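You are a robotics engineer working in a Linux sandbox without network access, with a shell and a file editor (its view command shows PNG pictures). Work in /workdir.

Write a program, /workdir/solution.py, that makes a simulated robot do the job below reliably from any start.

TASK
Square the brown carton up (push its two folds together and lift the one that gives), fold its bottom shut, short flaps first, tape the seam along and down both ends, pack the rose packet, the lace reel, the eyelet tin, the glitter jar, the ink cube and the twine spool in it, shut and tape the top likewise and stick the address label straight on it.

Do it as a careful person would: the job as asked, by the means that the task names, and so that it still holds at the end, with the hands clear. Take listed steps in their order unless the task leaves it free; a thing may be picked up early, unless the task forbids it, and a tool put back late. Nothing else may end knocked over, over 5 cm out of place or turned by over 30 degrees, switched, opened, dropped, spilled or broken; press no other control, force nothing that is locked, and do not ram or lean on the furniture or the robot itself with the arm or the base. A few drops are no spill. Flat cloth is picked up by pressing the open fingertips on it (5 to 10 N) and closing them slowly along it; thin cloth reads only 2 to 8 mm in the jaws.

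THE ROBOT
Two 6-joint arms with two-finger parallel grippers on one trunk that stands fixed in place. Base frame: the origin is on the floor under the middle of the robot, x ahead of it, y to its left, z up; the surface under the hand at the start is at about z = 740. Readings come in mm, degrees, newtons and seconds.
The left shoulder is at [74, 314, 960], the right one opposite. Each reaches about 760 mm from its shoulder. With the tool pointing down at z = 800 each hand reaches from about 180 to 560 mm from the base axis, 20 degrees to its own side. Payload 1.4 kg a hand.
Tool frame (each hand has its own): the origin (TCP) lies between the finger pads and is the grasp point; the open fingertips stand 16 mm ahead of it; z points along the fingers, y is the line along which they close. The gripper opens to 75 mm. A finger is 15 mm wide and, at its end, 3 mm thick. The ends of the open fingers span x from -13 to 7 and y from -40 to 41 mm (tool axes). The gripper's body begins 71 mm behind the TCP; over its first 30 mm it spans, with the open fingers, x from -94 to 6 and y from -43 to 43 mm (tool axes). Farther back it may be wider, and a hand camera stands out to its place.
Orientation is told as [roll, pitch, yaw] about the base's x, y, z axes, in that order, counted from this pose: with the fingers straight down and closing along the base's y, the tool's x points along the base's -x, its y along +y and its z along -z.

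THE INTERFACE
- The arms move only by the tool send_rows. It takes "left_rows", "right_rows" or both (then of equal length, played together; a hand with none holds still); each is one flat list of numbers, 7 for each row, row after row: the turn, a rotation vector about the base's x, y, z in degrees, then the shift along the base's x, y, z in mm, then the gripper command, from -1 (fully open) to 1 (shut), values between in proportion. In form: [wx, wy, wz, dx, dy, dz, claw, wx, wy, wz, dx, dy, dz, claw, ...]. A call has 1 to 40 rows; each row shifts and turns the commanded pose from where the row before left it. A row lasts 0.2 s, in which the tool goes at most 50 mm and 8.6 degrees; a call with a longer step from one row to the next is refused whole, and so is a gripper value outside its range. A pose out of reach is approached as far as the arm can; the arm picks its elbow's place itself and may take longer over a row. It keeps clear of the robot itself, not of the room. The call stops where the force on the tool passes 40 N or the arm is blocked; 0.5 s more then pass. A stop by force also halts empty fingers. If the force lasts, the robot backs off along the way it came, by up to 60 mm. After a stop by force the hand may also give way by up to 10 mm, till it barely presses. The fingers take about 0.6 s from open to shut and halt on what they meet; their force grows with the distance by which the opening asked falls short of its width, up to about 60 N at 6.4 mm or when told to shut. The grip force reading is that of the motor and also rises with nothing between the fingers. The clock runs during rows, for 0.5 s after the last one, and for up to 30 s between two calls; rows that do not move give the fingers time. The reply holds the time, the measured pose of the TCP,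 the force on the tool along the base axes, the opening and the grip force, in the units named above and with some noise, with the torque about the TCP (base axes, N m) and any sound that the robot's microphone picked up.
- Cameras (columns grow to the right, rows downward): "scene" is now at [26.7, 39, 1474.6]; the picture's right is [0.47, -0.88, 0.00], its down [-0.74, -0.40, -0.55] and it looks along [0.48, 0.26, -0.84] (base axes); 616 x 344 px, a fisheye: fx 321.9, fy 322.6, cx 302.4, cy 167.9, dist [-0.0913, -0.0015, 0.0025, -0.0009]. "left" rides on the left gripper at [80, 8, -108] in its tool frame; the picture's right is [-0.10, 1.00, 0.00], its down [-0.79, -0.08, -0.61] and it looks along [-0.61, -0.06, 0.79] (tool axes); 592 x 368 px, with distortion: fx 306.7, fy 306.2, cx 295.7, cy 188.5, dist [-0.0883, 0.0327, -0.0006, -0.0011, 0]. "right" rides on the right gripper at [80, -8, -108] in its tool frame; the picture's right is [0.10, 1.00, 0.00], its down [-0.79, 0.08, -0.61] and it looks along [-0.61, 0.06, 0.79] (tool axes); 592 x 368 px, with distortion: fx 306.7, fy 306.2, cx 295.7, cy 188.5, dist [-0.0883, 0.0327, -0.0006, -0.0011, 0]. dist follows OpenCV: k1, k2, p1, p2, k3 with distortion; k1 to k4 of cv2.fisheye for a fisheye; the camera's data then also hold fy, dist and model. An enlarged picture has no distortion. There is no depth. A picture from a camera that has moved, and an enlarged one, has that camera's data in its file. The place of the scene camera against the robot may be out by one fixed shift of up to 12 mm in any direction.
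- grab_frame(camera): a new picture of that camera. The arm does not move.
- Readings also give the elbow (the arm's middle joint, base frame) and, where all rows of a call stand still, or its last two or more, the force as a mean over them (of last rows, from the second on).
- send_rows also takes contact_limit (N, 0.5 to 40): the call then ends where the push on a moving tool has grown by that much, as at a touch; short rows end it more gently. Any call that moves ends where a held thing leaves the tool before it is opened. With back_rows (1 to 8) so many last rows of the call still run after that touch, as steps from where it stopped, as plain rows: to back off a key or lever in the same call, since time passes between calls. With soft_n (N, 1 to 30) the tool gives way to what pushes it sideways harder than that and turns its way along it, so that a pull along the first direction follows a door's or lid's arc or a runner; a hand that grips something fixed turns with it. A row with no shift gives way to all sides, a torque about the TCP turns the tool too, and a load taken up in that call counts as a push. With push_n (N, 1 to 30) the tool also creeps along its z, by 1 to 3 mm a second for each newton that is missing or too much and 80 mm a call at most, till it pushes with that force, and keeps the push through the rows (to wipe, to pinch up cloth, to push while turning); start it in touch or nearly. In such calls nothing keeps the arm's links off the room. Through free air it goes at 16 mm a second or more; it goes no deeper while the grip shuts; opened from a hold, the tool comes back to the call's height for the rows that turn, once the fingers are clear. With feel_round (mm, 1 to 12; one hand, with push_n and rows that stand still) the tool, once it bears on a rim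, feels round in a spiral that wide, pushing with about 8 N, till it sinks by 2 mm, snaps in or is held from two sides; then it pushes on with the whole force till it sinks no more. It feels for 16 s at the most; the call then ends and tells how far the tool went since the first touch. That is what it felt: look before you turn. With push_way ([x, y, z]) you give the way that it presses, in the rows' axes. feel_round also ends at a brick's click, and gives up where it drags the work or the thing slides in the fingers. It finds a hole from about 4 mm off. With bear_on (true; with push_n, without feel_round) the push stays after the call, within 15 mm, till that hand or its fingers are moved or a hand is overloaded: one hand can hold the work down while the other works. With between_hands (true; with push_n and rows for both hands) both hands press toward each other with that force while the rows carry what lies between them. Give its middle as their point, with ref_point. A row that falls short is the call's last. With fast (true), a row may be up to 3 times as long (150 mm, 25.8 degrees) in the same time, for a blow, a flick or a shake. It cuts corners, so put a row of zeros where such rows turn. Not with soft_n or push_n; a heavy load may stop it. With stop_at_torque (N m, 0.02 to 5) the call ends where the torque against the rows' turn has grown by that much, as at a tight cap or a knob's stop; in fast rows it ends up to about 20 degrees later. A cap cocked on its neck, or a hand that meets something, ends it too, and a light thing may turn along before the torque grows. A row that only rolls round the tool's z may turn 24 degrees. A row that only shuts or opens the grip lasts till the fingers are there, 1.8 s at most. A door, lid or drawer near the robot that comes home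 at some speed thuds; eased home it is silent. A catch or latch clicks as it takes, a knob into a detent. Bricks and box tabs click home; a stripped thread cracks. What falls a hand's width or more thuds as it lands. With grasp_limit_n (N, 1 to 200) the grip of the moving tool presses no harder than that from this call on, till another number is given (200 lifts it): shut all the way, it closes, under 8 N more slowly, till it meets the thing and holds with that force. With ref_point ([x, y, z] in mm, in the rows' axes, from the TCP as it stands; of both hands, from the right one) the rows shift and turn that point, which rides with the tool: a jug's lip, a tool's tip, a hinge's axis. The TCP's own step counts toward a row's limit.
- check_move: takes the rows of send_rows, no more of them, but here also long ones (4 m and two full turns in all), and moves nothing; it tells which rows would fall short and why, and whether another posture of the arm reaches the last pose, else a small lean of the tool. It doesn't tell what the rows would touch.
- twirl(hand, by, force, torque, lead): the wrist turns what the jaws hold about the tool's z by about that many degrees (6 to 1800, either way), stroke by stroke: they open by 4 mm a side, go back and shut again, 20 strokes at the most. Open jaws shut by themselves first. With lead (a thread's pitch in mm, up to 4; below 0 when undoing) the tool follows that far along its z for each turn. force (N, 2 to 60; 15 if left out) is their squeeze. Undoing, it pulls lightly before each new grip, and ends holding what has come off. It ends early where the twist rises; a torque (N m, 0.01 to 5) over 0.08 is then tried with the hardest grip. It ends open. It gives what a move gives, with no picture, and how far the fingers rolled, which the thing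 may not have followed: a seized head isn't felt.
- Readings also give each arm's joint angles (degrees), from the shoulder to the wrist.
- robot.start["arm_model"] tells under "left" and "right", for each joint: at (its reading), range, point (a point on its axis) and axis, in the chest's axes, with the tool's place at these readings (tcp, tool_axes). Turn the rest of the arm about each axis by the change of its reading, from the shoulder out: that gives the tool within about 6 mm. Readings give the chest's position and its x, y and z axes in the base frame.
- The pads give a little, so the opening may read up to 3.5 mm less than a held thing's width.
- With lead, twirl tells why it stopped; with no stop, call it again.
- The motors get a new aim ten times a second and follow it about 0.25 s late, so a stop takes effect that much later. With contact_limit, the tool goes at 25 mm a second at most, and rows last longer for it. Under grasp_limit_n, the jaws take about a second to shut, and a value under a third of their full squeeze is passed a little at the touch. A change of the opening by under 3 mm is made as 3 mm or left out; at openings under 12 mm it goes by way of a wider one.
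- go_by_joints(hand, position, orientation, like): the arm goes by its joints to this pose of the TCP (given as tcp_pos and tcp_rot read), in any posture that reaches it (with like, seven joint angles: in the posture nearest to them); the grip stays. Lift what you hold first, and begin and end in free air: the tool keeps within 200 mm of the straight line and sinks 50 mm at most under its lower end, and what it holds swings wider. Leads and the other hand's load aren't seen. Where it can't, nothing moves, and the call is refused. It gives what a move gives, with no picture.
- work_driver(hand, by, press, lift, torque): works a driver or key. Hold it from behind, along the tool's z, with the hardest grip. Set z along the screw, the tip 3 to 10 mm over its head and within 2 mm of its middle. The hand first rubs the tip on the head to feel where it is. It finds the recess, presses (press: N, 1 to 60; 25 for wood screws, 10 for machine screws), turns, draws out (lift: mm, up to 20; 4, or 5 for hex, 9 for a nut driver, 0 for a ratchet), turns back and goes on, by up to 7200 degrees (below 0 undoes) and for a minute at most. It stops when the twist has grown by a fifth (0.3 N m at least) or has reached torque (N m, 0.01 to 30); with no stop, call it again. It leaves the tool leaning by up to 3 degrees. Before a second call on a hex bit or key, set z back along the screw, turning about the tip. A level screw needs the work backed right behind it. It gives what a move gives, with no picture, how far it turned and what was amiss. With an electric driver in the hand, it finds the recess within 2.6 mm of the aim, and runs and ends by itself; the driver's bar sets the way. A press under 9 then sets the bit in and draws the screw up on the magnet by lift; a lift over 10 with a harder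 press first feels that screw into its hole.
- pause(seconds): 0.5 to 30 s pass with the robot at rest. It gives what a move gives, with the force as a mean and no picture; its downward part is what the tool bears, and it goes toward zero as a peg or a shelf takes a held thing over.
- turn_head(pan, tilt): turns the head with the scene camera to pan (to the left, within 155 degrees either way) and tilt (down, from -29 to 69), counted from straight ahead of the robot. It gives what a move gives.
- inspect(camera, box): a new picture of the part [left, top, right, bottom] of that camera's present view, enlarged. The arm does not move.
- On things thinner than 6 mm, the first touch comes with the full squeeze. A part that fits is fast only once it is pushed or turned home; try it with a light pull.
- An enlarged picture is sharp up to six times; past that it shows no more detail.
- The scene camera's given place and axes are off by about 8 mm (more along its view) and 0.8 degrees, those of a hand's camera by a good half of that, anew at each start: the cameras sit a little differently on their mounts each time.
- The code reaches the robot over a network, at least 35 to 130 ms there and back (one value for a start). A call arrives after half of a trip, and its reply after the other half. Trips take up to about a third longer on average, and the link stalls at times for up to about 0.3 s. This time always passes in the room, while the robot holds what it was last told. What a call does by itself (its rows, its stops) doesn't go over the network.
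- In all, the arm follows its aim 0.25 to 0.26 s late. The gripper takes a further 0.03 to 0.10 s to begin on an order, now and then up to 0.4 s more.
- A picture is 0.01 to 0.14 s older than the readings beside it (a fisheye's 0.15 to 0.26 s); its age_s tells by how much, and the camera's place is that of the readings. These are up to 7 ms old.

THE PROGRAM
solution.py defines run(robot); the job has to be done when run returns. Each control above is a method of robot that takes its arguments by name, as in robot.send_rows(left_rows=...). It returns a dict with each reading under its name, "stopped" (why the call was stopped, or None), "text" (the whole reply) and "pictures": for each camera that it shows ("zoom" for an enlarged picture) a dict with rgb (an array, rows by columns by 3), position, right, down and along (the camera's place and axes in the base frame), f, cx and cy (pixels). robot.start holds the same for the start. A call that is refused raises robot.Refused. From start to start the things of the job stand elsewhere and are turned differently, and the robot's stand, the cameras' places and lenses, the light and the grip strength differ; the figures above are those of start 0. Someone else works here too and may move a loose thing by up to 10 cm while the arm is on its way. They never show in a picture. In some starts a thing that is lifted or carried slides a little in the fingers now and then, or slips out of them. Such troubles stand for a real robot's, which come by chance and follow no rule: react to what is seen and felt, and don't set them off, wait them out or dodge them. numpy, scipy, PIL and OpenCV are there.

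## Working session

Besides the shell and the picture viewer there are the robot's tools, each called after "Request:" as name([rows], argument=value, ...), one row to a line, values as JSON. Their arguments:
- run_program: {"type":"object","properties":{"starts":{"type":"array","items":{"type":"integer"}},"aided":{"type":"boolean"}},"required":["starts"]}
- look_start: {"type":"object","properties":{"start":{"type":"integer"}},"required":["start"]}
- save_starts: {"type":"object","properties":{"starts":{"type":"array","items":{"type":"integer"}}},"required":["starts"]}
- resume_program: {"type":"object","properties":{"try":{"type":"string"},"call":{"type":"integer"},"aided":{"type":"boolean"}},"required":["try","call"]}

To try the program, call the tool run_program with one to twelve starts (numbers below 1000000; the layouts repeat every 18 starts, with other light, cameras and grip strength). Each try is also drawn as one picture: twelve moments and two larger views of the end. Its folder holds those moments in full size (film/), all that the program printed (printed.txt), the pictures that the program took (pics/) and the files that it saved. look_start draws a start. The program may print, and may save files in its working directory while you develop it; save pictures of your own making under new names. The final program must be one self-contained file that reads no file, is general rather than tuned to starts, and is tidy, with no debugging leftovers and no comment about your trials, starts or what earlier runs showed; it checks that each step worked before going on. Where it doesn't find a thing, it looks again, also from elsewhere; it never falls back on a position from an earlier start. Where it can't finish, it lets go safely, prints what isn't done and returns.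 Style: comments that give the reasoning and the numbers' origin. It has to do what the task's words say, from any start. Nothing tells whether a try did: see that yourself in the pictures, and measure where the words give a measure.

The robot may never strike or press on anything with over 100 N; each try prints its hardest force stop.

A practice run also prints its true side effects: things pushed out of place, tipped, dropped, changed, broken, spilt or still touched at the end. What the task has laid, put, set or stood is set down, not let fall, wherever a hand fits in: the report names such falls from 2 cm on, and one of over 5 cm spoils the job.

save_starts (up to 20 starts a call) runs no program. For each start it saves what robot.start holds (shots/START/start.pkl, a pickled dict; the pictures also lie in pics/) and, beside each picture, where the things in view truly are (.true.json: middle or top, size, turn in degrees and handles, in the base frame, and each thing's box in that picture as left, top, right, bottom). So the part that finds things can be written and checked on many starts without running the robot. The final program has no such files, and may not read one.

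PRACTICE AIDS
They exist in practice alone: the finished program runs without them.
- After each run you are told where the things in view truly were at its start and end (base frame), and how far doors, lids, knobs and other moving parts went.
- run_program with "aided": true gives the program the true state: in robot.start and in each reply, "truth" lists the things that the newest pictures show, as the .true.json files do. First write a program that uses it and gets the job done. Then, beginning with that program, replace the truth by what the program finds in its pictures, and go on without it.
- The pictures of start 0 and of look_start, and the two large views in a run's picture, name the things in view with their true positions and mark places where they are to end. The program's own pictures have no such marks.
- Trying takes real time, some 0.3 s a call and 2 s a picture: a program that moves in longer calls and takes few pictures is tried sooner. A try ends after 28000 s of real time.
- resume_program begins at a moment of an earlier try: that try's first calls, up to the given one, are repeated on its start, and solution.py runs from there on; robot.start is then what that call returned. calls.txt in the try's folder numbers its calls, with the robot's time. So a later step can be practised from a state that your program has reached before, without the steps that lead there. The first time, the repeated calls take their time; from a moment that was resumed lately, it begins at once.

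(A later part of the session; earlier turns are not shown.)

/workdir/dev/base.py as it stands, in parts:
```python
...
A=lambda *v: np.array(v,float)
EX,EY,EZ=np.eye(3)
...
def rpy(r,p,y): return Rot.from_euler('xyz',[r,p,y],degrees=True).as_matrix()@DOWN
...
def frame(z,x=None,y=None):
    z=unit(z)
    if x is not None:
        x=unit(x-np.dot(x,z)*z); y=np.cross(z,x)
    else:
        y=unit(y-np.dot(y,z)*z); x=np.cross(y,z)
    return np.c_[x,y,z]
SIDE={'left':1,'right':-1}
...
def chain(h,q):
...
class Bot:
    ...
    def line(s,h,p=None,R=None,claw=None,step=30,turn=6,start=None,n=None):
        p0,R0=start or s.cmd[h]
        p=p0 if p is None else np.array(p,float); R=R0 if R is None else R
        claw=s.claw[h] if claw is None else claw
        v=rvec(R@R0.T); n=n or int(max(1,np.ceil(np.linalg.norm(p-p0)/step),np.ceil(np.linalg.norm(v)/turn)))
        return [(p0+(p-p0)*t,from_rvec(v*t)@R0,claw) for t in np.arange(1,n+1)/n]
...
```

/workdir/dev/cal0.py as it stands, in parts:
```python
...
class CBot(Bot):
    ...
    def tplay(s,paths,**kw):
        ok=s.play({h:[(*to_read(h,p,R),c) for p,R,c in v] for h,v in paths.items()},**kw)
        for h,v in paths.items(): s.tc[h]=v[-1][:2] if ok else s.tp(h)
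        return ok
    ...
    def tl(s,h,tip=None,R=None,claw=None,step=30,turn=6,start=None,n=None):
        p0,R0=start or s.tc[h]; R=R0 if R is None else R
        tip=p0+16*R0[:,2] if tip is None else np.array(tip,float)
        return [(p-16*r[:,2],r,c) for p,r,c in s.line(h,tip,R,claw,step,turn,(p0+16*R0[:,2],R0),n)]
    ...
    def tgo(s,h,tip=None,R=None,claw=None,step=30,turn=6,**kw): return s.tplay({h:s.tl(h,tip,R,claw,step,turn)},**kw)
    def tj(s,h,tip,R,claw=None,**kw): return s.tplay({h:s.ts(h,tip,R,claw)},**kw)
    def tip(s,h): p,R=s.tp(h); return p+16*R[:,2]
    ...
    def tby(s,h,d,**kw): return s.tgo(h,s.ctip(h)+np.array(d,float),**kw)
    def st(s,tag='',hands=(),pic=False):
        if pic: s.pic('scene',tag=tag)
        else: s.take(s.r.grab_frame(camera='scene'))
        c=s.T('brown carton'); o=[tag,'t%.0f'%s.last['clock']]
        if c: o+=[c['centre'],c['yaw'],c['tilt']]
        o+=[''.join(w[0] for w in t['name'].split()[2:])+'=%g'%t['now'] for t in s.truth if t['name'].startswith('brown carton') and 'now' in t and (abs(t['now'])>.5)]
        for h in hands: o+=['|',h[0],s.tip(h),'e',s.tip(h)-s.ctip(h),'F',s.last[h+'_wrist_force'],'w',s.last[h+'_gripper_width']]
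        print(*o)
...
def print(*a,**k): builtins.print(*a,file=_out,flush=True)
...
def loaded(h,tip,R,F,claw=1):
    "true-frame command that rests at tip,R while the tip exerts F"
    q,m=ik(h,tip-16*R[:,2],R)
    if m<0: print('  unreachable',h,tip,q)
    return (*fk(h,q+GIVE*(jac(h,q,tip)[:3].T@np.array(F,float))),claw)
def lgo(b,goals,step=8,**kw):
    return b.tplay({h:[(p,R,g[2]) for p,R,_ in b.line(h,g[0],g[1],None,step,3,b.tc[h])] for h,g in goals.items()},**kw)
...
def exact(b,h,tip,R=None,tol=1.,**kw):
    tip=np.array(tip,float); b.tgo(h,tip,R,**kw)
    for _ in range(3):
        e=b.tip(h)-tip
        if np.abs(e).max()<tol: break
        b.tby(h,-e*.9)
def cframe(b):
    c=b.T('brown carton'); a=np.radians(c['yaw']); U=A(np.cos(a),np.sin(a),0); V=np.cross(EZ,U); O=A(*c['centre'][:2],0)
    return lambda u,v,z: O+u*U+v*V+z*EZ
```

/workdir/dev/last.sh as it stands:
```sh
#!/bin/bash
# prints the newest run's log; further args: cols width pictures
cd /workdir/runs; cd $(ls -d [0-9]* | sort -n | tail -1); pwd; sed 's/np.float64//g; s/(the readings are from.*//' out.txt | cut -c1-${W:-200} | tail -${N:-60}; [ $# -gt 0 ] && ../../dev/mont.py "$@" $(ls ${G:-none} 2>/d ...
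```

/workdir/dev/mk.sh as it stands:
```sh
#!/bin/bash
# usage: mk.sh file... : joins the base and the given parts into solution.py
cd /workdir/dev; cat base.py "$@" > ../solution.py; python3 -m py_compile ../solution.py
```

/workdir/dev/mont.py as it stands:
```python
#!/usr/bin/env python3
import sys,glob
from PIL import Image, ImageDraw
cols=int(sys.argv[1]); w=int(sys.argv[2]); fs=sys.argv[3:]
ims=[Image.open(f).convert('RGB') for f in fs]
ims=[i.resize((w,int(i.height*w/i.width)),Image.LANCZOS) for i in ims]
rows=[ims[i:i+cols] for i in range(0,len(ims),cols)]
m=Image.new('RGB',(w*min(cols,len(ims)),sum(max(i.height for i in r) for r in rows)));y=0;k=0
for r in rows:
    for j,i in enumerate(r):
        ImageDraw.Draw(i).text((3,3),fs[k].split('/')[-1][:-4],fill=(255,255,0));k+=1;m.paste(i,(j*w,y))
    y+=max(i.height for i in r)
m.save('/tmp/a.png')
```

Request:
resume_program(try="005_start0", call=2)

```text
start 0: the program ran to its end; ended at 39 s after 260 calls; force stops 0; side effects: none; picture: runs/017_start0/film.png
truly, at the start (base frame, mm): brown carton middle [405.0, 35.0, 742.0], turned -90.0 degrees; rose packet middle [387.0, 220.0, 757.0], turned 75.0 degrees; brown carton inside top [360.0, 35.0, 828.0], turned -90.0 degrees; lace reel middle [267.0, 219.0, 753.0], turned 16.0 degrees; eyelet tin middle [332.0, 386.0, 753.0], turned 11.0 degrees; glitter jar middle [620.0, 325.0, 759.0], turned 45.0 degrees; ink cube middle [603.0, 218.0, 752.0], turned 109.0 degrees; twine spool middle [607.0, 117.0, 759.0], turned -140.0 degrees; address label middle [640.0, -180.0, 815.0], turned -90.0 degrees; brown carton back bottom flap middle [311.0, -135.0, 752.0], turned to 0.0 degrees (shut 90.0, open 0.0); brown carton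 front bottom flap middle [311.0, 35.0, 742.0], turned to 0.0 degrees (shut 90.0, open 0.0); brown carton left bottom flap middle [315.0, 70.0, 749.0], turned to 0.0 degrees (shut 90.0, open 0.0); brown carton back wall middle [405.0, -135.0, 752.0], turned to 178.0 degrees (shut 90.0, open 0.0); brown carton left wall middle [405.0, 70.0, 749.0], turned to 2.0 degrees (shut 90.0, open 0.0); brown carton back top flap middle [499.0, -135.0, 752.0], turned to 0.0 degrees (shut 90.0, open 0.0); second stapler arm middle [417.0, 485.0, 781.0], turned to -0.0 degrees (shut 0.0, open 9.0)
truly, at the end (base frame, mm): brown carton middle [405.0, 35.0, 742.0], turned -90.0 degrees; rose packet middle [387.0, 220.0, 757.0], turned 75.0 degrees; brown carton inside top [360.0, 35.0, 828.0], turned -90.0 degrees; lace reel middle [267.0, 219.0, 753.0], turned 16.0 degrees; eyelet tin middle [332.0, 386.0, 753.0], turned 11.0 degrees; glitter jar middle [620.0, 325.0, 759.0], turned 45.0 degrees; ink cube middle [603.0, 218.0, 752.0], turned 109.0 degrees; twine spool middle [607.0, 117.0, 759.0], turned -140.0 degrees; address label middle [640.0, -180.0, 815.0], turned -90.0 degrees; second stapler arm middle [417.0, 485.0, 781.0], turned to -0.0 degrees (shut 0.0, open 9.0); parcel tape roll middle [435.0, -590.0, 764.0], turned -90.0 degrees; stapler middle [415.0, 485.0, 756.0], turned -5.0 degrees; red tape gun middle [419.0, -416.0, 769.0], turned 10.0 degrees
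truly, parts that move: brown carton back bottom flap turns from 90 (shut) to 0 (open) degrees: 0 at the start, 0 to 0 on the way, 0 at the end; brown carton front bottom flap turns from 90 (shut) to 0 (open) degrees: 0 at the start, 0 to 0 on the way, 0 at the end; brown carton left bottom flap turns from 90 (shut) to 0 (open) degrees: 0 at the start, 0 to 0 on the way, 0 at the end; brown carton back wall turns from 90 (shut) to 0 (open) degrees: 178 at the start, 178 to 178 on the way, 178 at the end; brown carton left wall turns from 90 (shut) to 0 (open) degrees: 2 at the start, 2 to 2 on the way, 2 at the end; brown carton back top flap turns from 90 (shut) to 0 (open) degrees: 0 at the start, 0 to 0 on the way, 0 at the end; second stapler arm turns from 0 (shut) to 9 (open) degrees: -0 at the start, -0 to -0 on the way, -0 at the end
```

```bash
cd /workdir; W=700 dev/last.sh
```

```text
/workdir/runs/017_start0
['stopped', 'text', 'left hand would fall short', 'pictures'] 11 left hand would fall short: row 11 (row 11: the arm would meet the robot's body; short by 30.0 mm and 4.0 degrees; no clear posture reaches the last pose from here; it does with the tool turned by [-5.0, 30.0, -3.0] degrees about the base axes)
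['stopped', 'text', 'every row is in reach', 'pictures'] 12 every row is in reach
['stopped', 'text', 'every row is in reach', 'pictures'] 14 every row is in reach
['stopped', 'text', 'left hand would fall short', 'pictures'] 13 left hand would fall short: row 13 (row 13: the arm would meet the robot's body; short by 17.0 mm and 3.0 degrees; no clear posture reaches the last pose from here; it does with the tool turned by [-1.0, 9.0, -12.0] degrees about the base axes)
['stopped', 'text', 'left hand would fall short', 'pictures'] 9 left hand would fall short: row 9 (row 9: the arm would meet the robot's body; short by 31.0 mm and 16.0 degrees; no clear posture reaches the last pose from here; it does with the tool turned by [13.0, 8.0, 1.0] degrees about the base axes)
['stopped', 'text', 'every row is in reach', 'pictures'] 9 every row is in reach
['stopped', 'text', 'every row is in reach', 'pictures'] 10 every row is in reach
```

View /workdir/runs/016_start0/film.png

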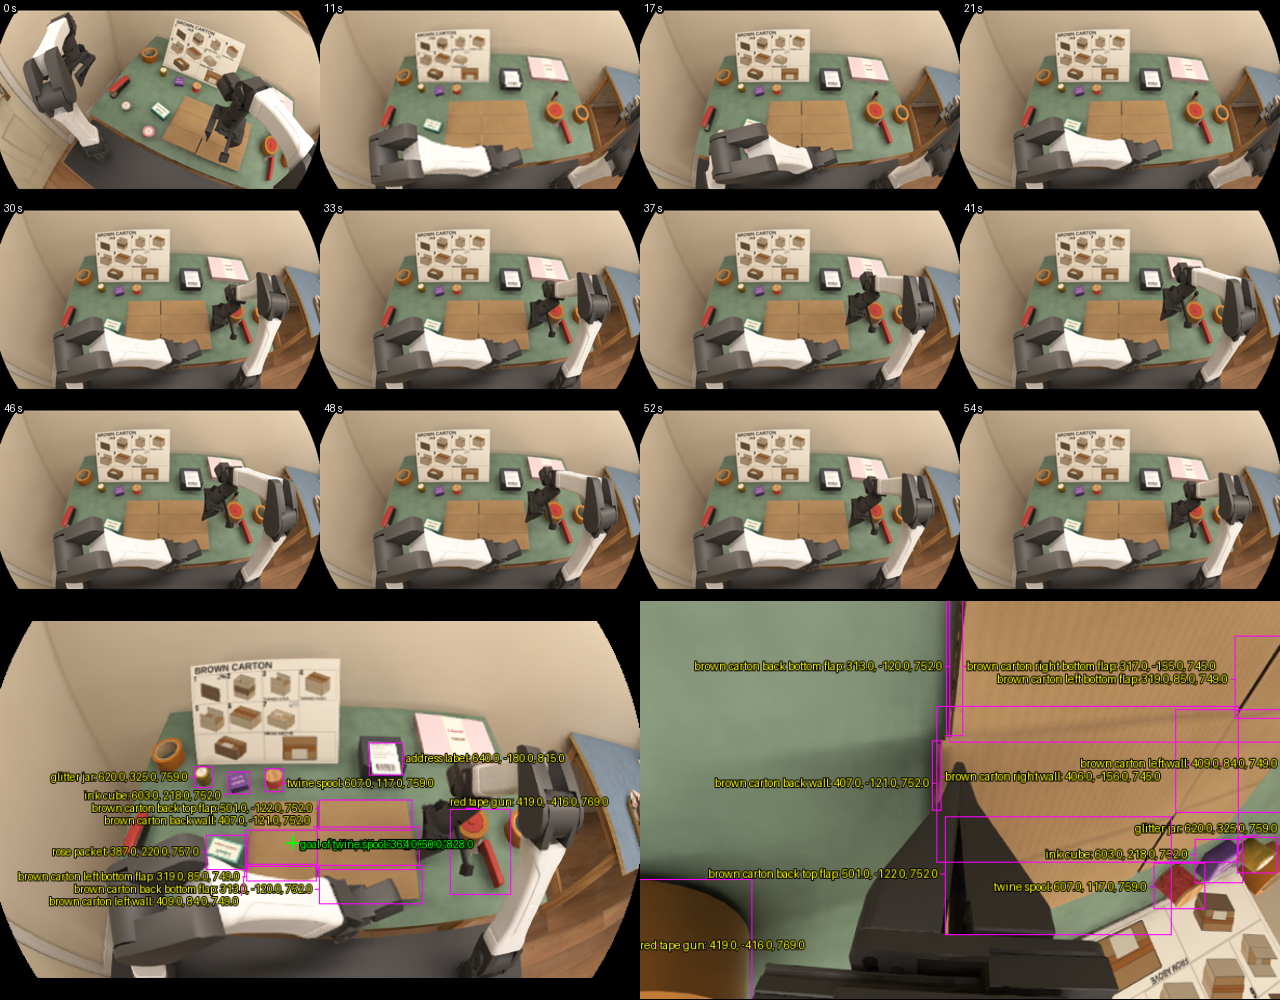

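```bash
cd /workdir; cat > dev/bodyfit.py <<'EOF'
exec(open('/workdir/dev/base.py').read())
import re
D=pickle.load(open('/workdir/runs/017_start0/D.pkl','rb'))
X=[];Y=[];why={}
for qs,t in D:
    m=re.search(r'\(row (\d+): ([^;]*)',t); k=int(m[1])-1 if m else len(qs)
    if m: why[m[2]]=why.get(m[2],0)+1
    if m and 'body' not in m[2]: continue
    for q in qs[max(0,k-3):k]: X.append(q);Y.append(0)
    if m: X.append(qs[k]);Y.append(1)
print(why,len(Y),sum(Y)); Y=np.array(Y)
def pts(q):
    p,R,P,Ax,Rs=chain('left',q)
    T=lambda *v:p+R@A(*v)
    return dict(elbow=P[2],fore=(P[2]+P[3])/2,j4=P[3],j5=P[4],j6=P[5],motor=T(-44,0,-110),cam=T(80,8,-108),back=T(-90,0,-60),tip=T(0,0,16),ra=T(-44,43,-70),rb=T(-44,-43,-70))
PP=[pts(q) for q in X]
import matplotlib
EOF
python3 dev/bodyfit.py; cat >> dev/bodyfit.py <<'EOF'
EOF
sed -i '$d' dev/bodyfit.py; cat >> dev/bodyfit.py <<'EOF'
ks=list(PP[0]); im=np.full((2*400,6*300,3),255,np.uint8)
for i,k in enumerate(ks):
    ox,oy=(i%6)*300,(i//6)*400
    for g in range(0,300,50): cv2.line(im,(ox+g,oy),(ox+g,oy+400),(220,220,220) if g!=50 else (0,0,0))
    for g in range(700,1300,100): cv2.line(im,(ox,int(oy+400-(g-680)*.6)),(ox+300,int(oy+400-(g-680)*.6)),(220,220,220))
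    for y in (0,1):
      for P,l in zip(PP,Y):
        if l==y and -50<P[k][0]<250: cv2.circle(im,(int(ox+50+P[k][0]),int(oy+400-(P[k][2]-680)*.6)),2,(0,0,255) if l else (0,160,0),-1)
    cv2.putText(im,k,(ox+5,oy+15),0,.5,(0,0,0))
cv2.imwrite('/tmp/a.png',im)
EOF
python3 dev/bodyfit.py
```

```text
{"the arm would meet the robot's body": 80} 860 80
{"the arm would meet the robot's body": 80} 860 80Traceback (most recent call last):
  File "/workdir/dev/bodyfit.py", line 17, in <module>
    import matplotlib
ModuleNotFoundError: No module named 'matplotlib'
```

View /tmp/a.png

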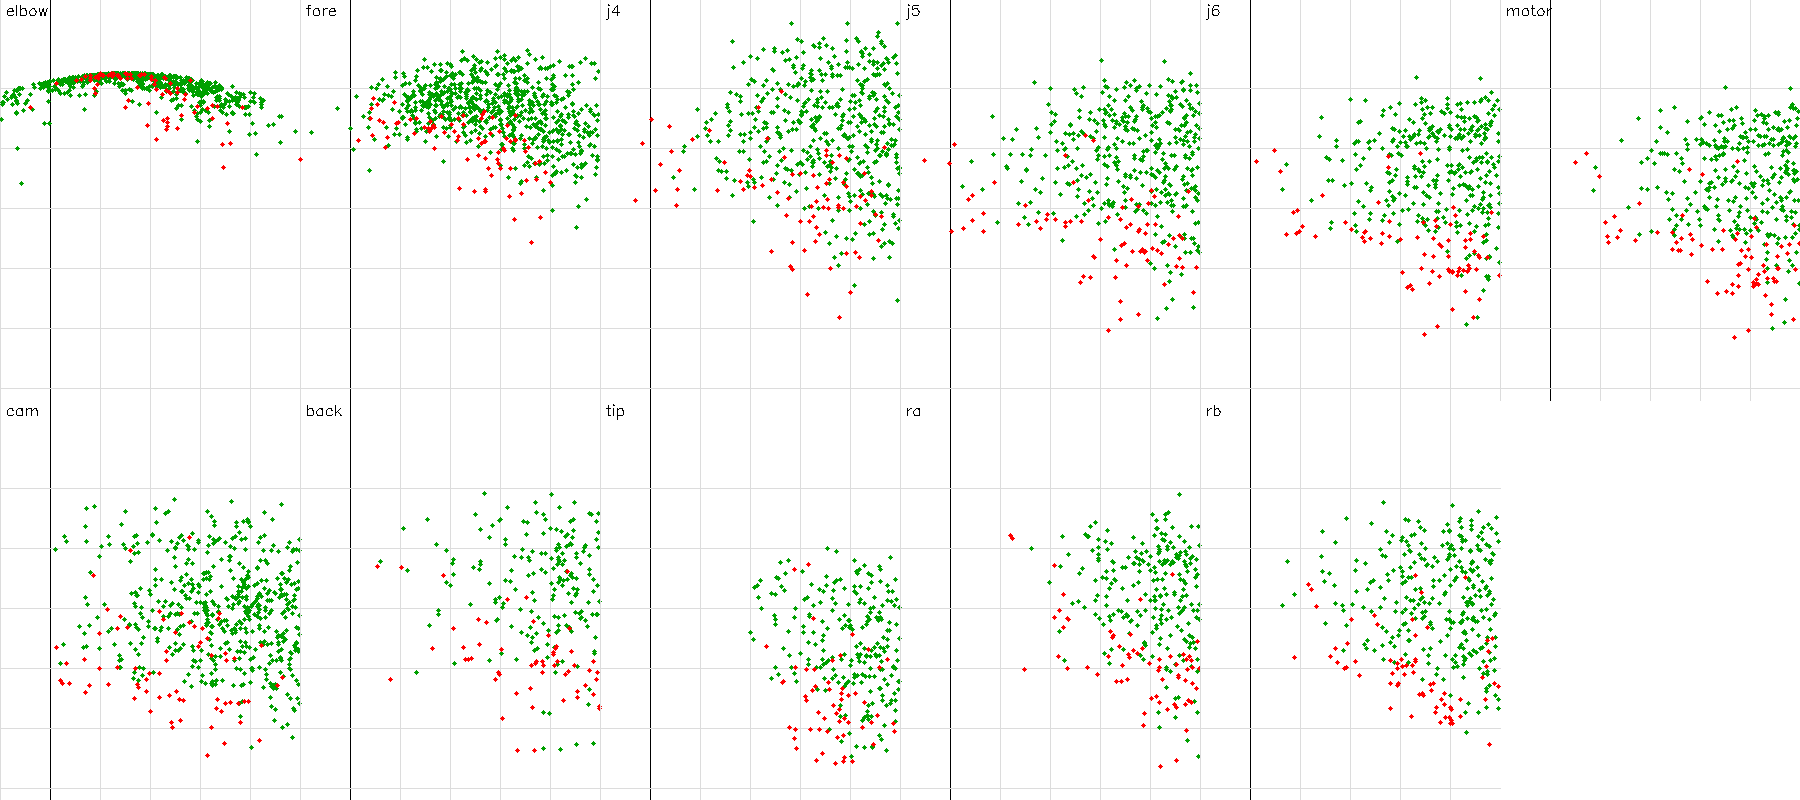

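```bash
cd /workdir; cat >> dev/bodyfit.py <<'EOF'
from scipy.optimize import minimize
ks=['fore','j4','j5','j6','motor','cam','back','tip','ra','rb']
M=np.array([[P[k] for k in ks] for P in PP])
def clear(x):
    X0,Z0,mx,mr,br=x[:5]; r=x[5:]
    d=np.stack([M[...,0]-X0,M[...,2]-Z0],-1); box=np.linalg.norm(np.maximum(d,0),axis=-1)+np.minimum(d.max(-1),0)
    mast=np.hypot(M[...,0]-mx,M[...,1])-mr
    sh=np.linalg.norm(np.stack([np.hypot(M[...,0]-60,M[...,1]-300),np.maximum(M[...,2]-980,0)],-1),axis=-1)-br
    return np.stack([box-r,mast-r,sh-r],-1)
r0=A(40,40,40,40,35,20,15,10,20,20)
def f(x):
    c=clear(x).min((1,2)); return np.logaddexp(0,np.where(Y,c,-c)/2).sum()+((x[5:]-r0)**2).sum()/300
best=min((minimize(f,np.r_[a,b,-40,30,45,r0],method='Powell') for a in (120,160) for b in (860,890)),key=lambda r:r.fun)
x=best.x; c=clear(x); print(best.fun,x[:5],dict(zip(ks,x[5:].round()))); m=c.min((1,2))
print('fail but clear',np.sort(m[Y==1])[-10:],'ok but hit',np.sort(m[Y==0])[:10])
print([(ks[i//3],i%3) for i in c.reshape(len(c),-1).argmin(1)[Y==1]])
EOF
python3 dev/bodyfit.py
```

```text
{"the arm would meet the robot's body": 80} 860 80
60.77103241506736 [173.7 853.3 -34.5  31.7  65.9] {'fore': np.float64(49.0), 'j4': np.float64(33.0), 'j5': np.float64(19.0), 'j6': np.float64(37.0), 'motor': np.float64(35.0), 'cam': np.float64(16.0), 'back': np.float64(13.0), 'tip': np.float64(18.0), 'ra': np.float64(29.0), 'rb': np.float64(26.0)}
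fail but clear [0.4 0.9 0.9 3.  3.5 4.2 5.1 6.5 6.8 6.9] ok but hit [-19.1 -11.6  -8.3  -6.7  -1.3  -1.   -0.2  -0.   -0.    0.3]
[('cam', np.int64(0)), ('rb', np.int64(0)), ('tip', np.int64(0)), ('tip', np.int64(0)), ('j5', np.int64(0)), ('j4', np.int64(1)), ('cam', np.int64(0)), ('cam', np.int64(0)), ('tip', np.int64(0)), ('j4', np.int64(1)), ('tip', np.int64(0)), ('tip', np.int64(0)), ('cam', np.int64(2)), ('j4', np.int64(0)), ('cam', np.int64(0)), ('rb', np.int64(0)), ('tip', np.int64(0)), ('tip', np.int64(0)), ('rb', np.int64(0)), ('tip', np.int64(0)), ('cam', np.int64(0)), ('j6', np.int64(1)), ('tip', np.int64(0)), ('ra', np.int64(2)), ('ra', np.int64(2)), ('tip', np.int64(0)), ('j6', np.int64(0)), ('cam', np.int64(0)), ('tip', np.int64(0)), ('cam', np.int64(2)), ('cam', np.int64(0)), ('tip', np.int64(0)), ('back', np.int64(0)), ('tip', np.int64(0)), ('tip', np.int64(0)), ('cam', np.int64(0)), ('cam', np.int64(0)), ('tip', np.int64(0)), ('cam', np.int64(0)), ('tip', np.int64(0)), ('fore', np.int64(1)), ('cam', np.int64(0)), ('j5', np.int64(1)), ('rb', np.int64(0)), ('rb', np.int64(0)), ('rb', np.int64(0)), ('tip', np.int64(0)), ('cam', np.int64(2)), ('cam', np.int64(0)), ('cam', np.int64(2)), ('j4', np.int64(1)), ('tip', np.int64(0)), ('tip', np.int64(0)), ('cam', np.int64(2)), ('tip', np.int64(0)), ('cam', np.int64(0)), ('cam', np.int64(0)), ('tip', np.int64(0)), ('cam', np.int64(0)), ('cam', np.int64(0)), ('cam', np.int64(0)), ('rb', np.int64(0)), ('rb', np.int64(0)), ('cam', np.int64(0)), ('tip', np.int64(0)), ('j4', np.int64(1)), ('ra', np.int64(0)), ('rb', np.int64(0)), ('j6', np.int64(0)), ('j4', np.int64(1)), ('tip', np.int64(0)), ('cam', np.int64(0)), ('j6', np.int64(0)), ('tip', np.int64(0)), ('rb', np.int64(0)), ('tip', np.int64(0)), ('cam', np.int64(0)),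 ('j6', np.int64(0)), ('tip', np.int64(0)), ('cam', np.int64(0))]
```

```bash
cd /workdir
for i in $(seq 0 17); do cp shots/$i/pics/000_scene.png /tmp/s$i.png; done; dev/mont.py 3 616 $(for i in $(seq 0 17); do echo /tmp/s$i.png; done); for i in $(seq 0 17); do python3 -c "
import json,glob
T={}
for f in glob.glob('shots/$i/pics/000_*.true.json'):
  for x in json.load(open(f))['things']: T[x['name']]=x
print($i,*[n.split()[-1][:6]+str([int(v) for v in T[n]['centre'][:2]]+([int(T[n]['yaw'])] if n in('brown carton','red tape gun','address label','rose packet') else [])).replace(' ','') for n in ['brown carton','red tape gun','address label','rose packet','lace reel','eyelet tin','glitter jar','ink cube','twine spool'] if n in T])"; done
```

```text
0 carton[405,35,-90] label[640,-180,-90] packet[387,220,75] reel[267,219] tin[332,386] jar[620,325] cube[603,218] spool[607,117]
1 carton[454,7,-78] label[711,-242,-111] packet[617,363,134] reel[335,168] tin[420,217] jar[414,353] cube[559,221] spool[633,150]
2 carton[441,-62,-87] packet[486,156,-131] reel[329,250] tin[395,327] jar[681,59] cube[653,267] spool[568,335]
3 carton[482,-10,-78] label[724,-234,-86] packet[644,306,-168] reel[320,154] tin[519,340] jar[536,244] cube[324,275] spool[406,250]
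4 carton[413,-99,-98] label[626,-309,-55] packet[594,-120,-95] reel[300,111] tin[248,195] jar[523,183] cube[386,158] spool[528,278]
5 carton[382,-89,-97] label[630,-285,-85] packet[446,140,75] reel[260,131] tin[345,174] jar[508,296] cube[610,64] spool[527,140]
6 carton[355,-115,-90] label[590,-330,-90] packet[360,100,-6] reel[234,88] tin[489,259] jar[280,270] cube[384,209] spool[565,8]
7 carton[348,33,-103] gun[340,-432,5] label[575,-297,-73] packet[570,246,-58] reel[231,281] tin[449,249] jar[577,42] cube[542,-88] spool[353,227]
8 label[657,-388,-104] packet[439,13,17] reel[314,35] tin[280,141] jar[381,131] cube[624,-254] spool[541,-8]
9 carton[393,-145,-90] label[603,-312,-77] packet[450,200,-73] reel[480,57] tin[279,167] jar[306,280] cube[634,-133] spool[589,-19]
10 carton[432,-135,-111] label[695,-306,-117] packet[452,77,-31] reel[282,84] tin[553,292] jar[267,237] cube[574,18] spool[547,154]
11 carton[443,57,-103] label[748,-164,-88] packet[652,161,89] reel[484,319] tin[329,282] jar[486,235] cube[664,12] spool[613,270]
12 carton[477,-98,-77] label[739,-254,-90] packet[469,298,-152] reel[269,55] tin[377,127] jar[623,184] cube[506,111] spool[322,236]
13 carton[344,-85,-64] label[653,-276,-93] packet[613,82,166] reel[480,117] tin[324,312] jar[335,172] cube[404,299] spool[460,210]
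14 carton[505,-165,-90] label[740,-380,-90] packet[646,40,150] reel[485,186] tin[664,211] jar[377,236] cube[691,-208] spool[433,-5]
15 carton[455,-65,-90] label[690,-280,-90] packet[633,302,84] reel[309,333] tin[344,213] jar[481,277] cube[659,15] spool[413,309]
16 carton[455,-15,-90] label[690,-230,-90] packet[323,338,29] reel[474,312] tin[573,200] jar[646,329] cube[642,25] spool[317,253]
17 carton[286,-82,-80] label[570,-327,-98] packet[342,130,-176] reel[289,284] tin[235,154] jar[385,227] cube[557,225] spool[555,132]
```

View /tmp/a.png

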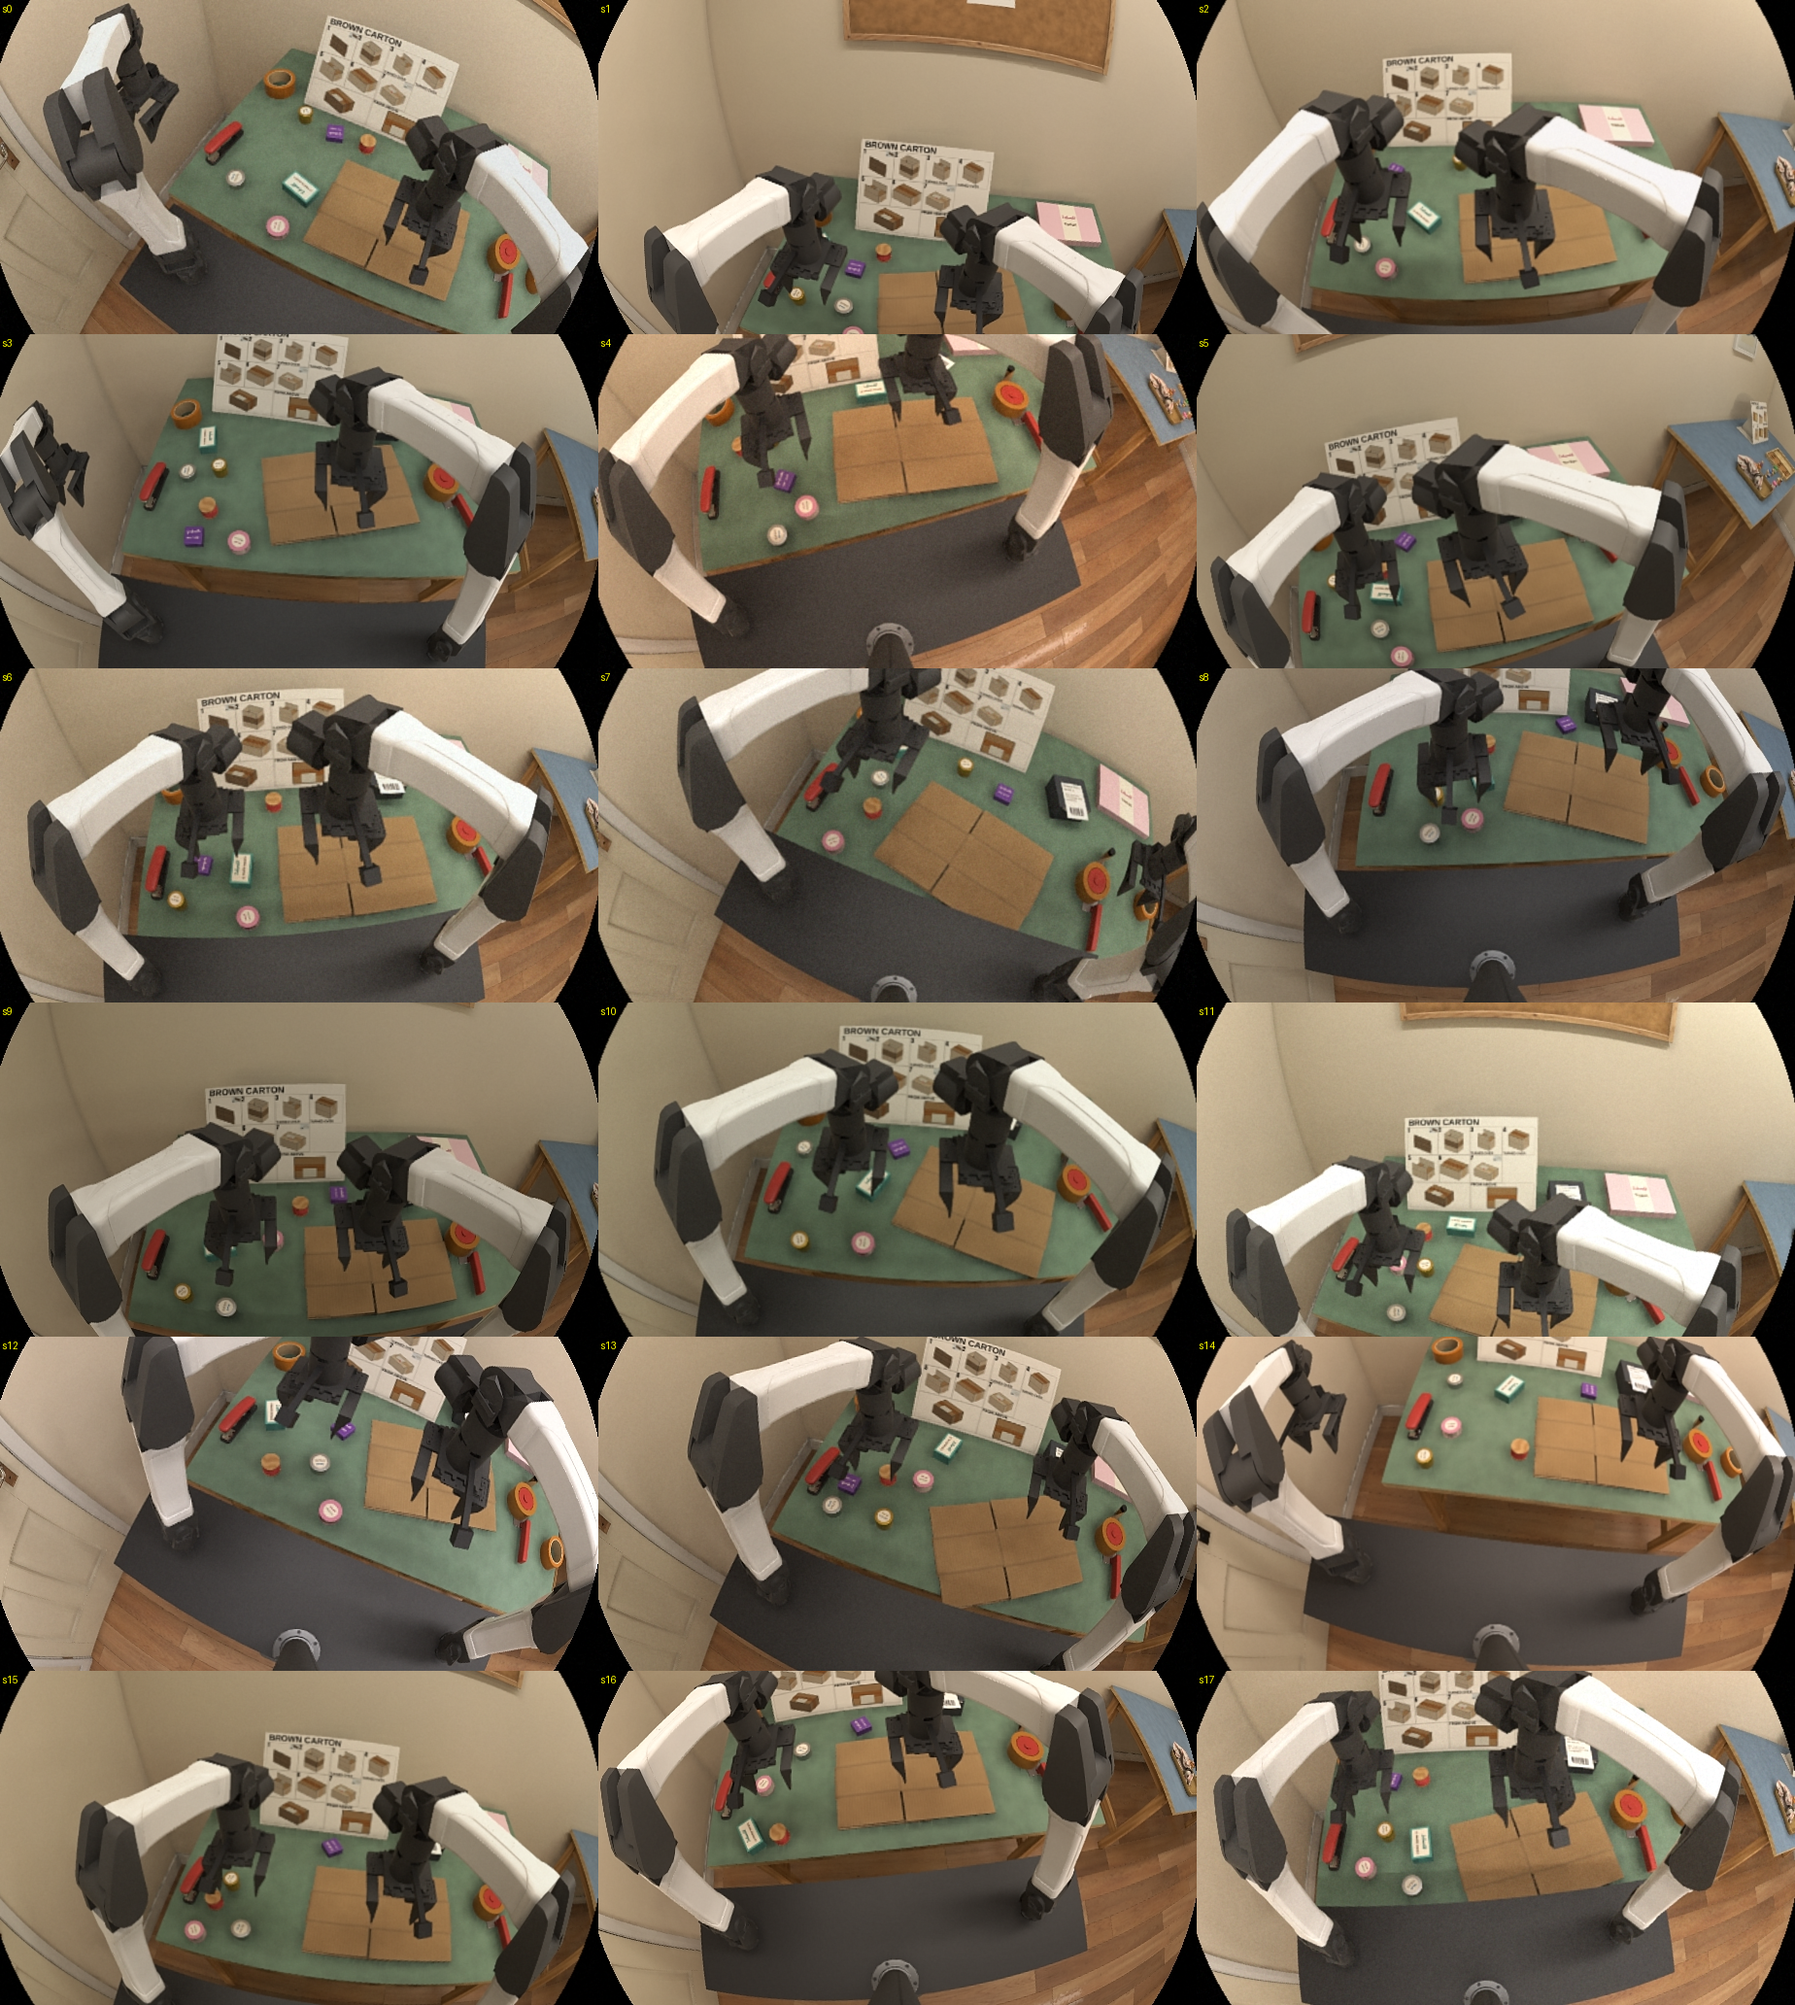

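```bash
cd /workdir; cat > dev/e9.py <<'EOF'
def run(robot):
    b=CBot(robot)
    t=np.radians(32); R=frame(A(np.sin(t),0,-np.cos(t)),x=EY); o=39*R[:,1]+3*R[:,0]
    y=0
    t=np.radians(36); RR=rpy(36,0,0); oR=39*RR[:,1]+3*RR[:,0]
    b.tj('left',A(262,y,830)+o,R,-1)
    exact(b,'left',A(258,y,746.5)+o,step=15); b.st('a',['left'])
    b.tby('left',[18,0,0],step=3); b.st('b',['left']); print(b.tip('left')-o)
    lgo(b,{'left':loaded('left',(b.tip('left')-o)*[1,1,0]+[0,0,743.5]+o,R,A(0,0,-14),-1)},step=3); b.st('c',['left']); print(b.tip('left')-o)
    P=cframe(b)
    b.tj('right',P(310,-30,830)+oR,RR,-1); exact(b,'right',P(305,-30,743)+oR,step=12); b.tgo('right',P(286,-30,743)+oR,step=4); b.st('g',SIDE)
    for th in (6,11):
        a=np.radians(th); b.tgo('right',P(120+170*np.cos(a)-8,-30,735+170*np.sin(a))+oR,step=4); b.st(f'h{th}',SIDE,True)
    b.tby('left',[-12,0,15],step=3); b.st('i',SIDE,True)
    b.tby('left',[-5,0,70]); P=cframe(b); b.st('j')
    RL=rpy(-25,0,0)
    b.tj('left',P(-128,-30,850),RL,1); b.tgo('left',P(-128,-30,741),step=10); b.tby('left',[0,-4,-3]); b.st('k',SIDE,True)
    P=cframe(b)
    for th in (15,20,30,45,60,75,90,100):
        a=np.radians(th); b.tplay({'right':b.tl('right',P(120+170*np.cos(a)-8,-30,735+170*np.sin(a))+oR,step=6),'left':b.tl('left',None,rpy(-25-max(0,th-60)*.5,0,0),turn=2)}); b.st(f'l{th}',SIDE,True)
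    for d in (10,20,40,60):
        b.tby('right',[0,-d,0],step=6); b.st(f'm{d}',[],True)
    robot.pause(seconds=10); b.st('n')
EOF
dev/mk.sh cal0.py e9.py
```

```text
(no output)
```

Request:
resume_program(try="005_start0", call=2, aided=true)

```text
start 0: the program ran to its end; ended at 75 s after 52 calls; force stops 1, the hardest at 43 N; side effects: order box left is still touched; order roses is still touched; picture: runs/018_start0/film.png
truly, at the start (base frame, mm): brown carton middle [405.0, 35.0, 742.0], turned -90.0 degrees; rose packet middle [387.0, 220.0, 757.0], turned 75.0 degrees; brown carton inside top [360.0, 35.0, 828.0], turned -90.0 degrees; lace reel middle [267.0, 219.0, 753.0], turned 16.0 degrees; eyelet tin middle [332.0, 386.0, 753.0], turned 11.0 degrees; glitter jar middle [620.0, 325.0, 759.0], turned 45.0 degrees; ink cube middle [603.0, 218.0, 752.0], turned 109.0 degrees; twine spool middle [607.0, 117.0, 759.0], turned -140.0 degrees; address label middle [640.0, -180.0, 815.0], turned -90.0 degrees; brown carton back bottom flap middle [311.0, -135.0, 752.0], turned to 0.0 degrees (shut 90.0, open 0.0); brown carton front bottom flap middle [311.0, 35.0, 742.0], turned to 0.0 degrees (shut 90.0, open 0.0); brown carton left bottom flap middle [315.0, 70.0, 749.0], turned to 0.0 degrees (shut 90.0, open 0.0); brown carton back wall middle [405.0, -135.0, 752.0], turned to 178.0 degrees (shut 90.0, open 0.0); brown carton left wall middle [405.0, 70.0, 749.0], turned to 2.0 degrees (shut 90.0, open 0.0); brown carton back top flap middle [499.0, -135.0, 752.0], turned to 0.0 degrees (shut 90.0, open 0.0); second stapler arm middle [417.0, 485.0, 781.0], turned to -0.0 degrees (shut 0.0, open 9.0)
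truly, at the end (base frame, mm): brown carton middle [404.0, 64.0, 753.0], turned -90.0 degrees; rose packet middle [383.0, 232.0, 757.0], turned 83.0 degrees; brown carton inside top [355.0, 62.0, 837.0], turned -90.0 degrees; lace reel middle [267.0, 219.0, 753.0], turned 16.0 degrees; eyelet tin middle [332.0, 386.0, 753.0], turned 11.0 degrees; glitter jar middle [620.0, 325.0, 759.0], turned 45.0 degrees; ink cube middle [603.0, 218.0, 752.0], turned 109.0 degrees; twine spool middle [607.0, 117.0, 759.0], turned -140.0 degrees; address label middle [640.0, -180.0, 815.0], turned -90.0 degrees; brown carton left wall middle [404.0, 99.0, 761.0], turned to 2.0 degrees (shut 90.0, open 0.0); brown carton left bottom flap middle [314.0, 100.0, 756.0], turned to -0.1 degrees (shut 90.0, open 0.0); brown carton front bottom flap middle [310.0, 65.0, 748.0], turned to 0.5 degrees (shut 90.0, open 0.0); brown carton left top flap middle [494.0, 98.0, 766.0], turned to 0.3 degrees (shut 90.0, open 0.0); brown carton front top flap middle [498.0, 63.0, 758.0], turned to -0.4 degrees (shut 90.0, open 0.0); brown carton right wall middle [402.0, -141.0, 749.0], turned to 2.0 degrees (shut 90.0, open 0.0); brown carton right bottom flap middle [313.0, -140.0, 744.0], turned to 0.4 degrees (shut 90.0, open 0.0)
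truly, parts that move: brown carton back bottom flap turns from 90 (shut) to 0 (open) degrees: 0 at the start, 0 to 0.1 on the way, -0 at the end; brown carton front bottom flap turns from 90 (shut) to 0 (open) degrees: 0 at the start, 0 to 0.5 on the way, 0.5 at the end; brown carton left bottom flap turns from 90 (shut) to 0 (open) degrees: 0 at the start, -0.1 to 0 on the way, -0.1 at the end; brown carton back wall turns from 90 (shut) to 0 (open) degrees: 178 at the start, 171.6 to 178 on the way, 178 at the end; brown carton left wall turns from 90 (shut) to 0 (open) degrees: 2 at the start, 2 to 8.4 on the way, 2 at the end; brown carton back top flap turns from 90 (shut) to 0 (open) degrees: 0 at the start, 0 to 0 on the way, 0 at the end; second stapler arm turns from 0 (shut) to 9 (open) degrees: -0 at the start, -0 to -0 on the way, -0 at the end; brown carton left top flap turns from 90 (shut) to 0 (open) degrees: 0 at the start, 0 to 0.3 on the way, 0.3 at the end
```

```bash
cd /workdir; W=230 G='h11.png k.png l60.png m60.png' dev/last.sh 2 600
```

```text
/workdir/runs/018_start0
a t14 [405.0, 35.0, 742.0] -90.0 0 lw=2 bw=178 | l [291.9   2.8 766.9] e [ 1.9 -1.7  0.8] F [0.6, -0.9, 0.0] w 75.0
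b t16 [406.0, 35.0, 742.0] -90.0 0 lw=2 bw=178 | l [309.6   5.9 768. ] e [1.6 1.3 1.9] F [-0.5, -0.2, 1.5] w 75.0
[276.6   2.9 747.4]
c t18 [406.0, 35.0, 742.0] -90.0 0 lw=2 bw=178 | l [306.    5.2 762.6] e [13.1  0.7 12.7] F [-0.4, -1.8, 13.2] w 74.5
[273.    2.2 741.9]
g t27 [406.0, 35.0, 742.0] -90.0 0 bw=178 lw=2 | l [306.2   5.4 762.6] e [13.2  0.9 12.7] F [-0.1, -0.5, 11.8] w 74.5 | r [ 375.2 -222.8  762.2] e [ 2.2 -3.4 -3.7] F [3.1, -4.5, 2.6] w 75.0
h6 t28 [406.0, 35.0, 742.0] -90.0 0 bw=176.7 lw=3.3 | l [306.2   5.4 762.6] e [13.2  1.  12.7] F [-0.9, -0.8, 11.7] w 74.5 | r [ 374.7 -221.7  766.2] e [ 1.7 -7.2 -9.5] F [3.8, -5.8, -3.3] w 75.0
h11 t30 [406.0, 35.0, 742.0] -90.0 0 bw=171.6 lw=8.4 | l [306.2   5.6 762.6] e [13.2  1.2 12.7] F [-0.5, -0.4, 10.8] w 74.5 | r [ 374.5 -220.4  781.3] e [ 1.5 -8.1 -9. ] F [0.5, -4.3, -2.5] w 75.0
i t32 [404.0, 43.0, 745.0] -90.0 2 bw=175.5 lw=4.5 | l [284.7   5.3 766.3] e [3.8 0.8 1.4] F [0.4, 0.8, -1.1] w 75.0 | r [ 374.8 -214.8  784.2] e [ 1.8 -2.4 -6.1] F [0.8, -1.3, -0.2] w 75.0
j t34 [404.0, 44.0, 745.0] -90.0 2 bw=175.5 lw=4.5
k t41 [404.0, 44.0, 745.0] -90.0 2 lw=4.5 bw=175.5 | l [370.8 153.1 755.6] e [ -3.2 -14.9  17.6] F [-4.2, 0.0, 17.2] w 0.0 | r [ 375.  -214.6  784.6] e [ 2.  -2.2 -5.7] F [0.2, 0.4, -1.7] w 75.0
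l15 t42 [404.0, 51.0, 748.0] -90.0 3 lw=4.5 bw=175.5 | l [370.9 153.1 755.5] e [ -3.1 -14.9  17.5] F [-1.9, 0.8, 16.7] w 0.0 | r [ 373.1 -206.9  795.1] e [ 2.1 -6.2 -6.8] F [4.2, -3.8, -2.7] w 75.0
l20 t44 [404.0, 52.0, 752.0] -90.0 5 lw=4.5 bw=175.5 | l [371.2 153.5 755.4] e [ -2.8 -14.5  17.4] F [-3.0, 0.1, 17.9] w 0.0 | r [ 373.1 -204.5  807.6] e [ 2.1 -8.3 -8.5] F [-1.1, -3.9, -1.9] w 75.0
l30 t46 [404.0, 54.0, 759.0] -91.0 8 lw=4.5 bw=175.5 | l [371.6 153.8 755. ] e [ -2.4 -14.2  17. ] F [-2.4, 0.2, 16.2] w 0.0 | r [ 371.2 -197.6  831.2] e [  0.2 -13.9 -11.7] F [-0.1, -5.5, -2.9] w 75.0
l45 t48 [406.0, 65.0, 774.0] -91.0 16 lw=2 bw=178 | l [373.3 156.9 752.4] e [ -0.7 -11.1  14.4] F [-0.1, 1.0, 14.5] w 0.0 | r [ 372.8 -171.3  865.1] e [  1.8 -14.6 -13.1] F [0.7, -9.2, -1.1] w 75.0
l60 t50 [407.0, 72.0, 790.0] -90.0 24 lw=2.1 bw=178 | l [372.6 158.4 754.7] e [-1.4 -9.6 16.7] F [1.6, 7.2, 21.8] w 0.0 | r [ 373.  -133.9  894. ] e [  2.  -12.5 -11.1] F [0.6, -5.3, -1.7] w 75.0
l75 t53 [407.0, 79.0, 803.0] -90.0 31 bw=178 lw=2.1 | l [372.9 160.3 756.8] e [-1.1 -7.7 18.8] F [1.1, 10.3, 23.1] w 0.0 | r [371.3 -91.8 913.9] e [  0.3 -11.4  -8.3] F [-4.3, -8.4, 2.4] w 75.0
l90 t55 [405.0, 80.0, 805.0] -91.0 32 bw=178 lw=2.1 | l [373.  161.4 757.2] e [-1.  -6.6 19.2] F [0.7, 13.2, 19.9] w 0.0 | r [364.2 -88.8 908.5] e [ -6.8 -52.4 -19.5] F [4.2, -29.7, 18.6] w 75.0
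  stopped: stopped in row 3 (right hand): the force on the tool passed its limit at 43 N 
l100 t56 [403.0, 82.0, 805.0] -91.0 32 bw=178 lw=2 | l [369.8 162.3 760.7] e [0. 0. 0.] F [3.1, 3.7, 1.9] w 0.0 | r [361.2 -97.5 904.7] e [0. 0. 0.] F [-1.4, -5.4, 2.0] w 75.0
m10 t57 [403.0, 82.0, 804.0] -91.0 32 bw=178 lw=2
m20 t59 [404.0, 79.0, 800.0] -90.0 29 bw=178 lw=2
m40 t61 [404.0, 74.0, 787.0] -90.0 22 lw=2 bw=178
m60 t64 [404.0, 64.0, 753.0] -90.0 4 lw=2 bw=178
n t64 [404.0, 64.0, 753.0] -90.0 4 lw=2 bw=178
```

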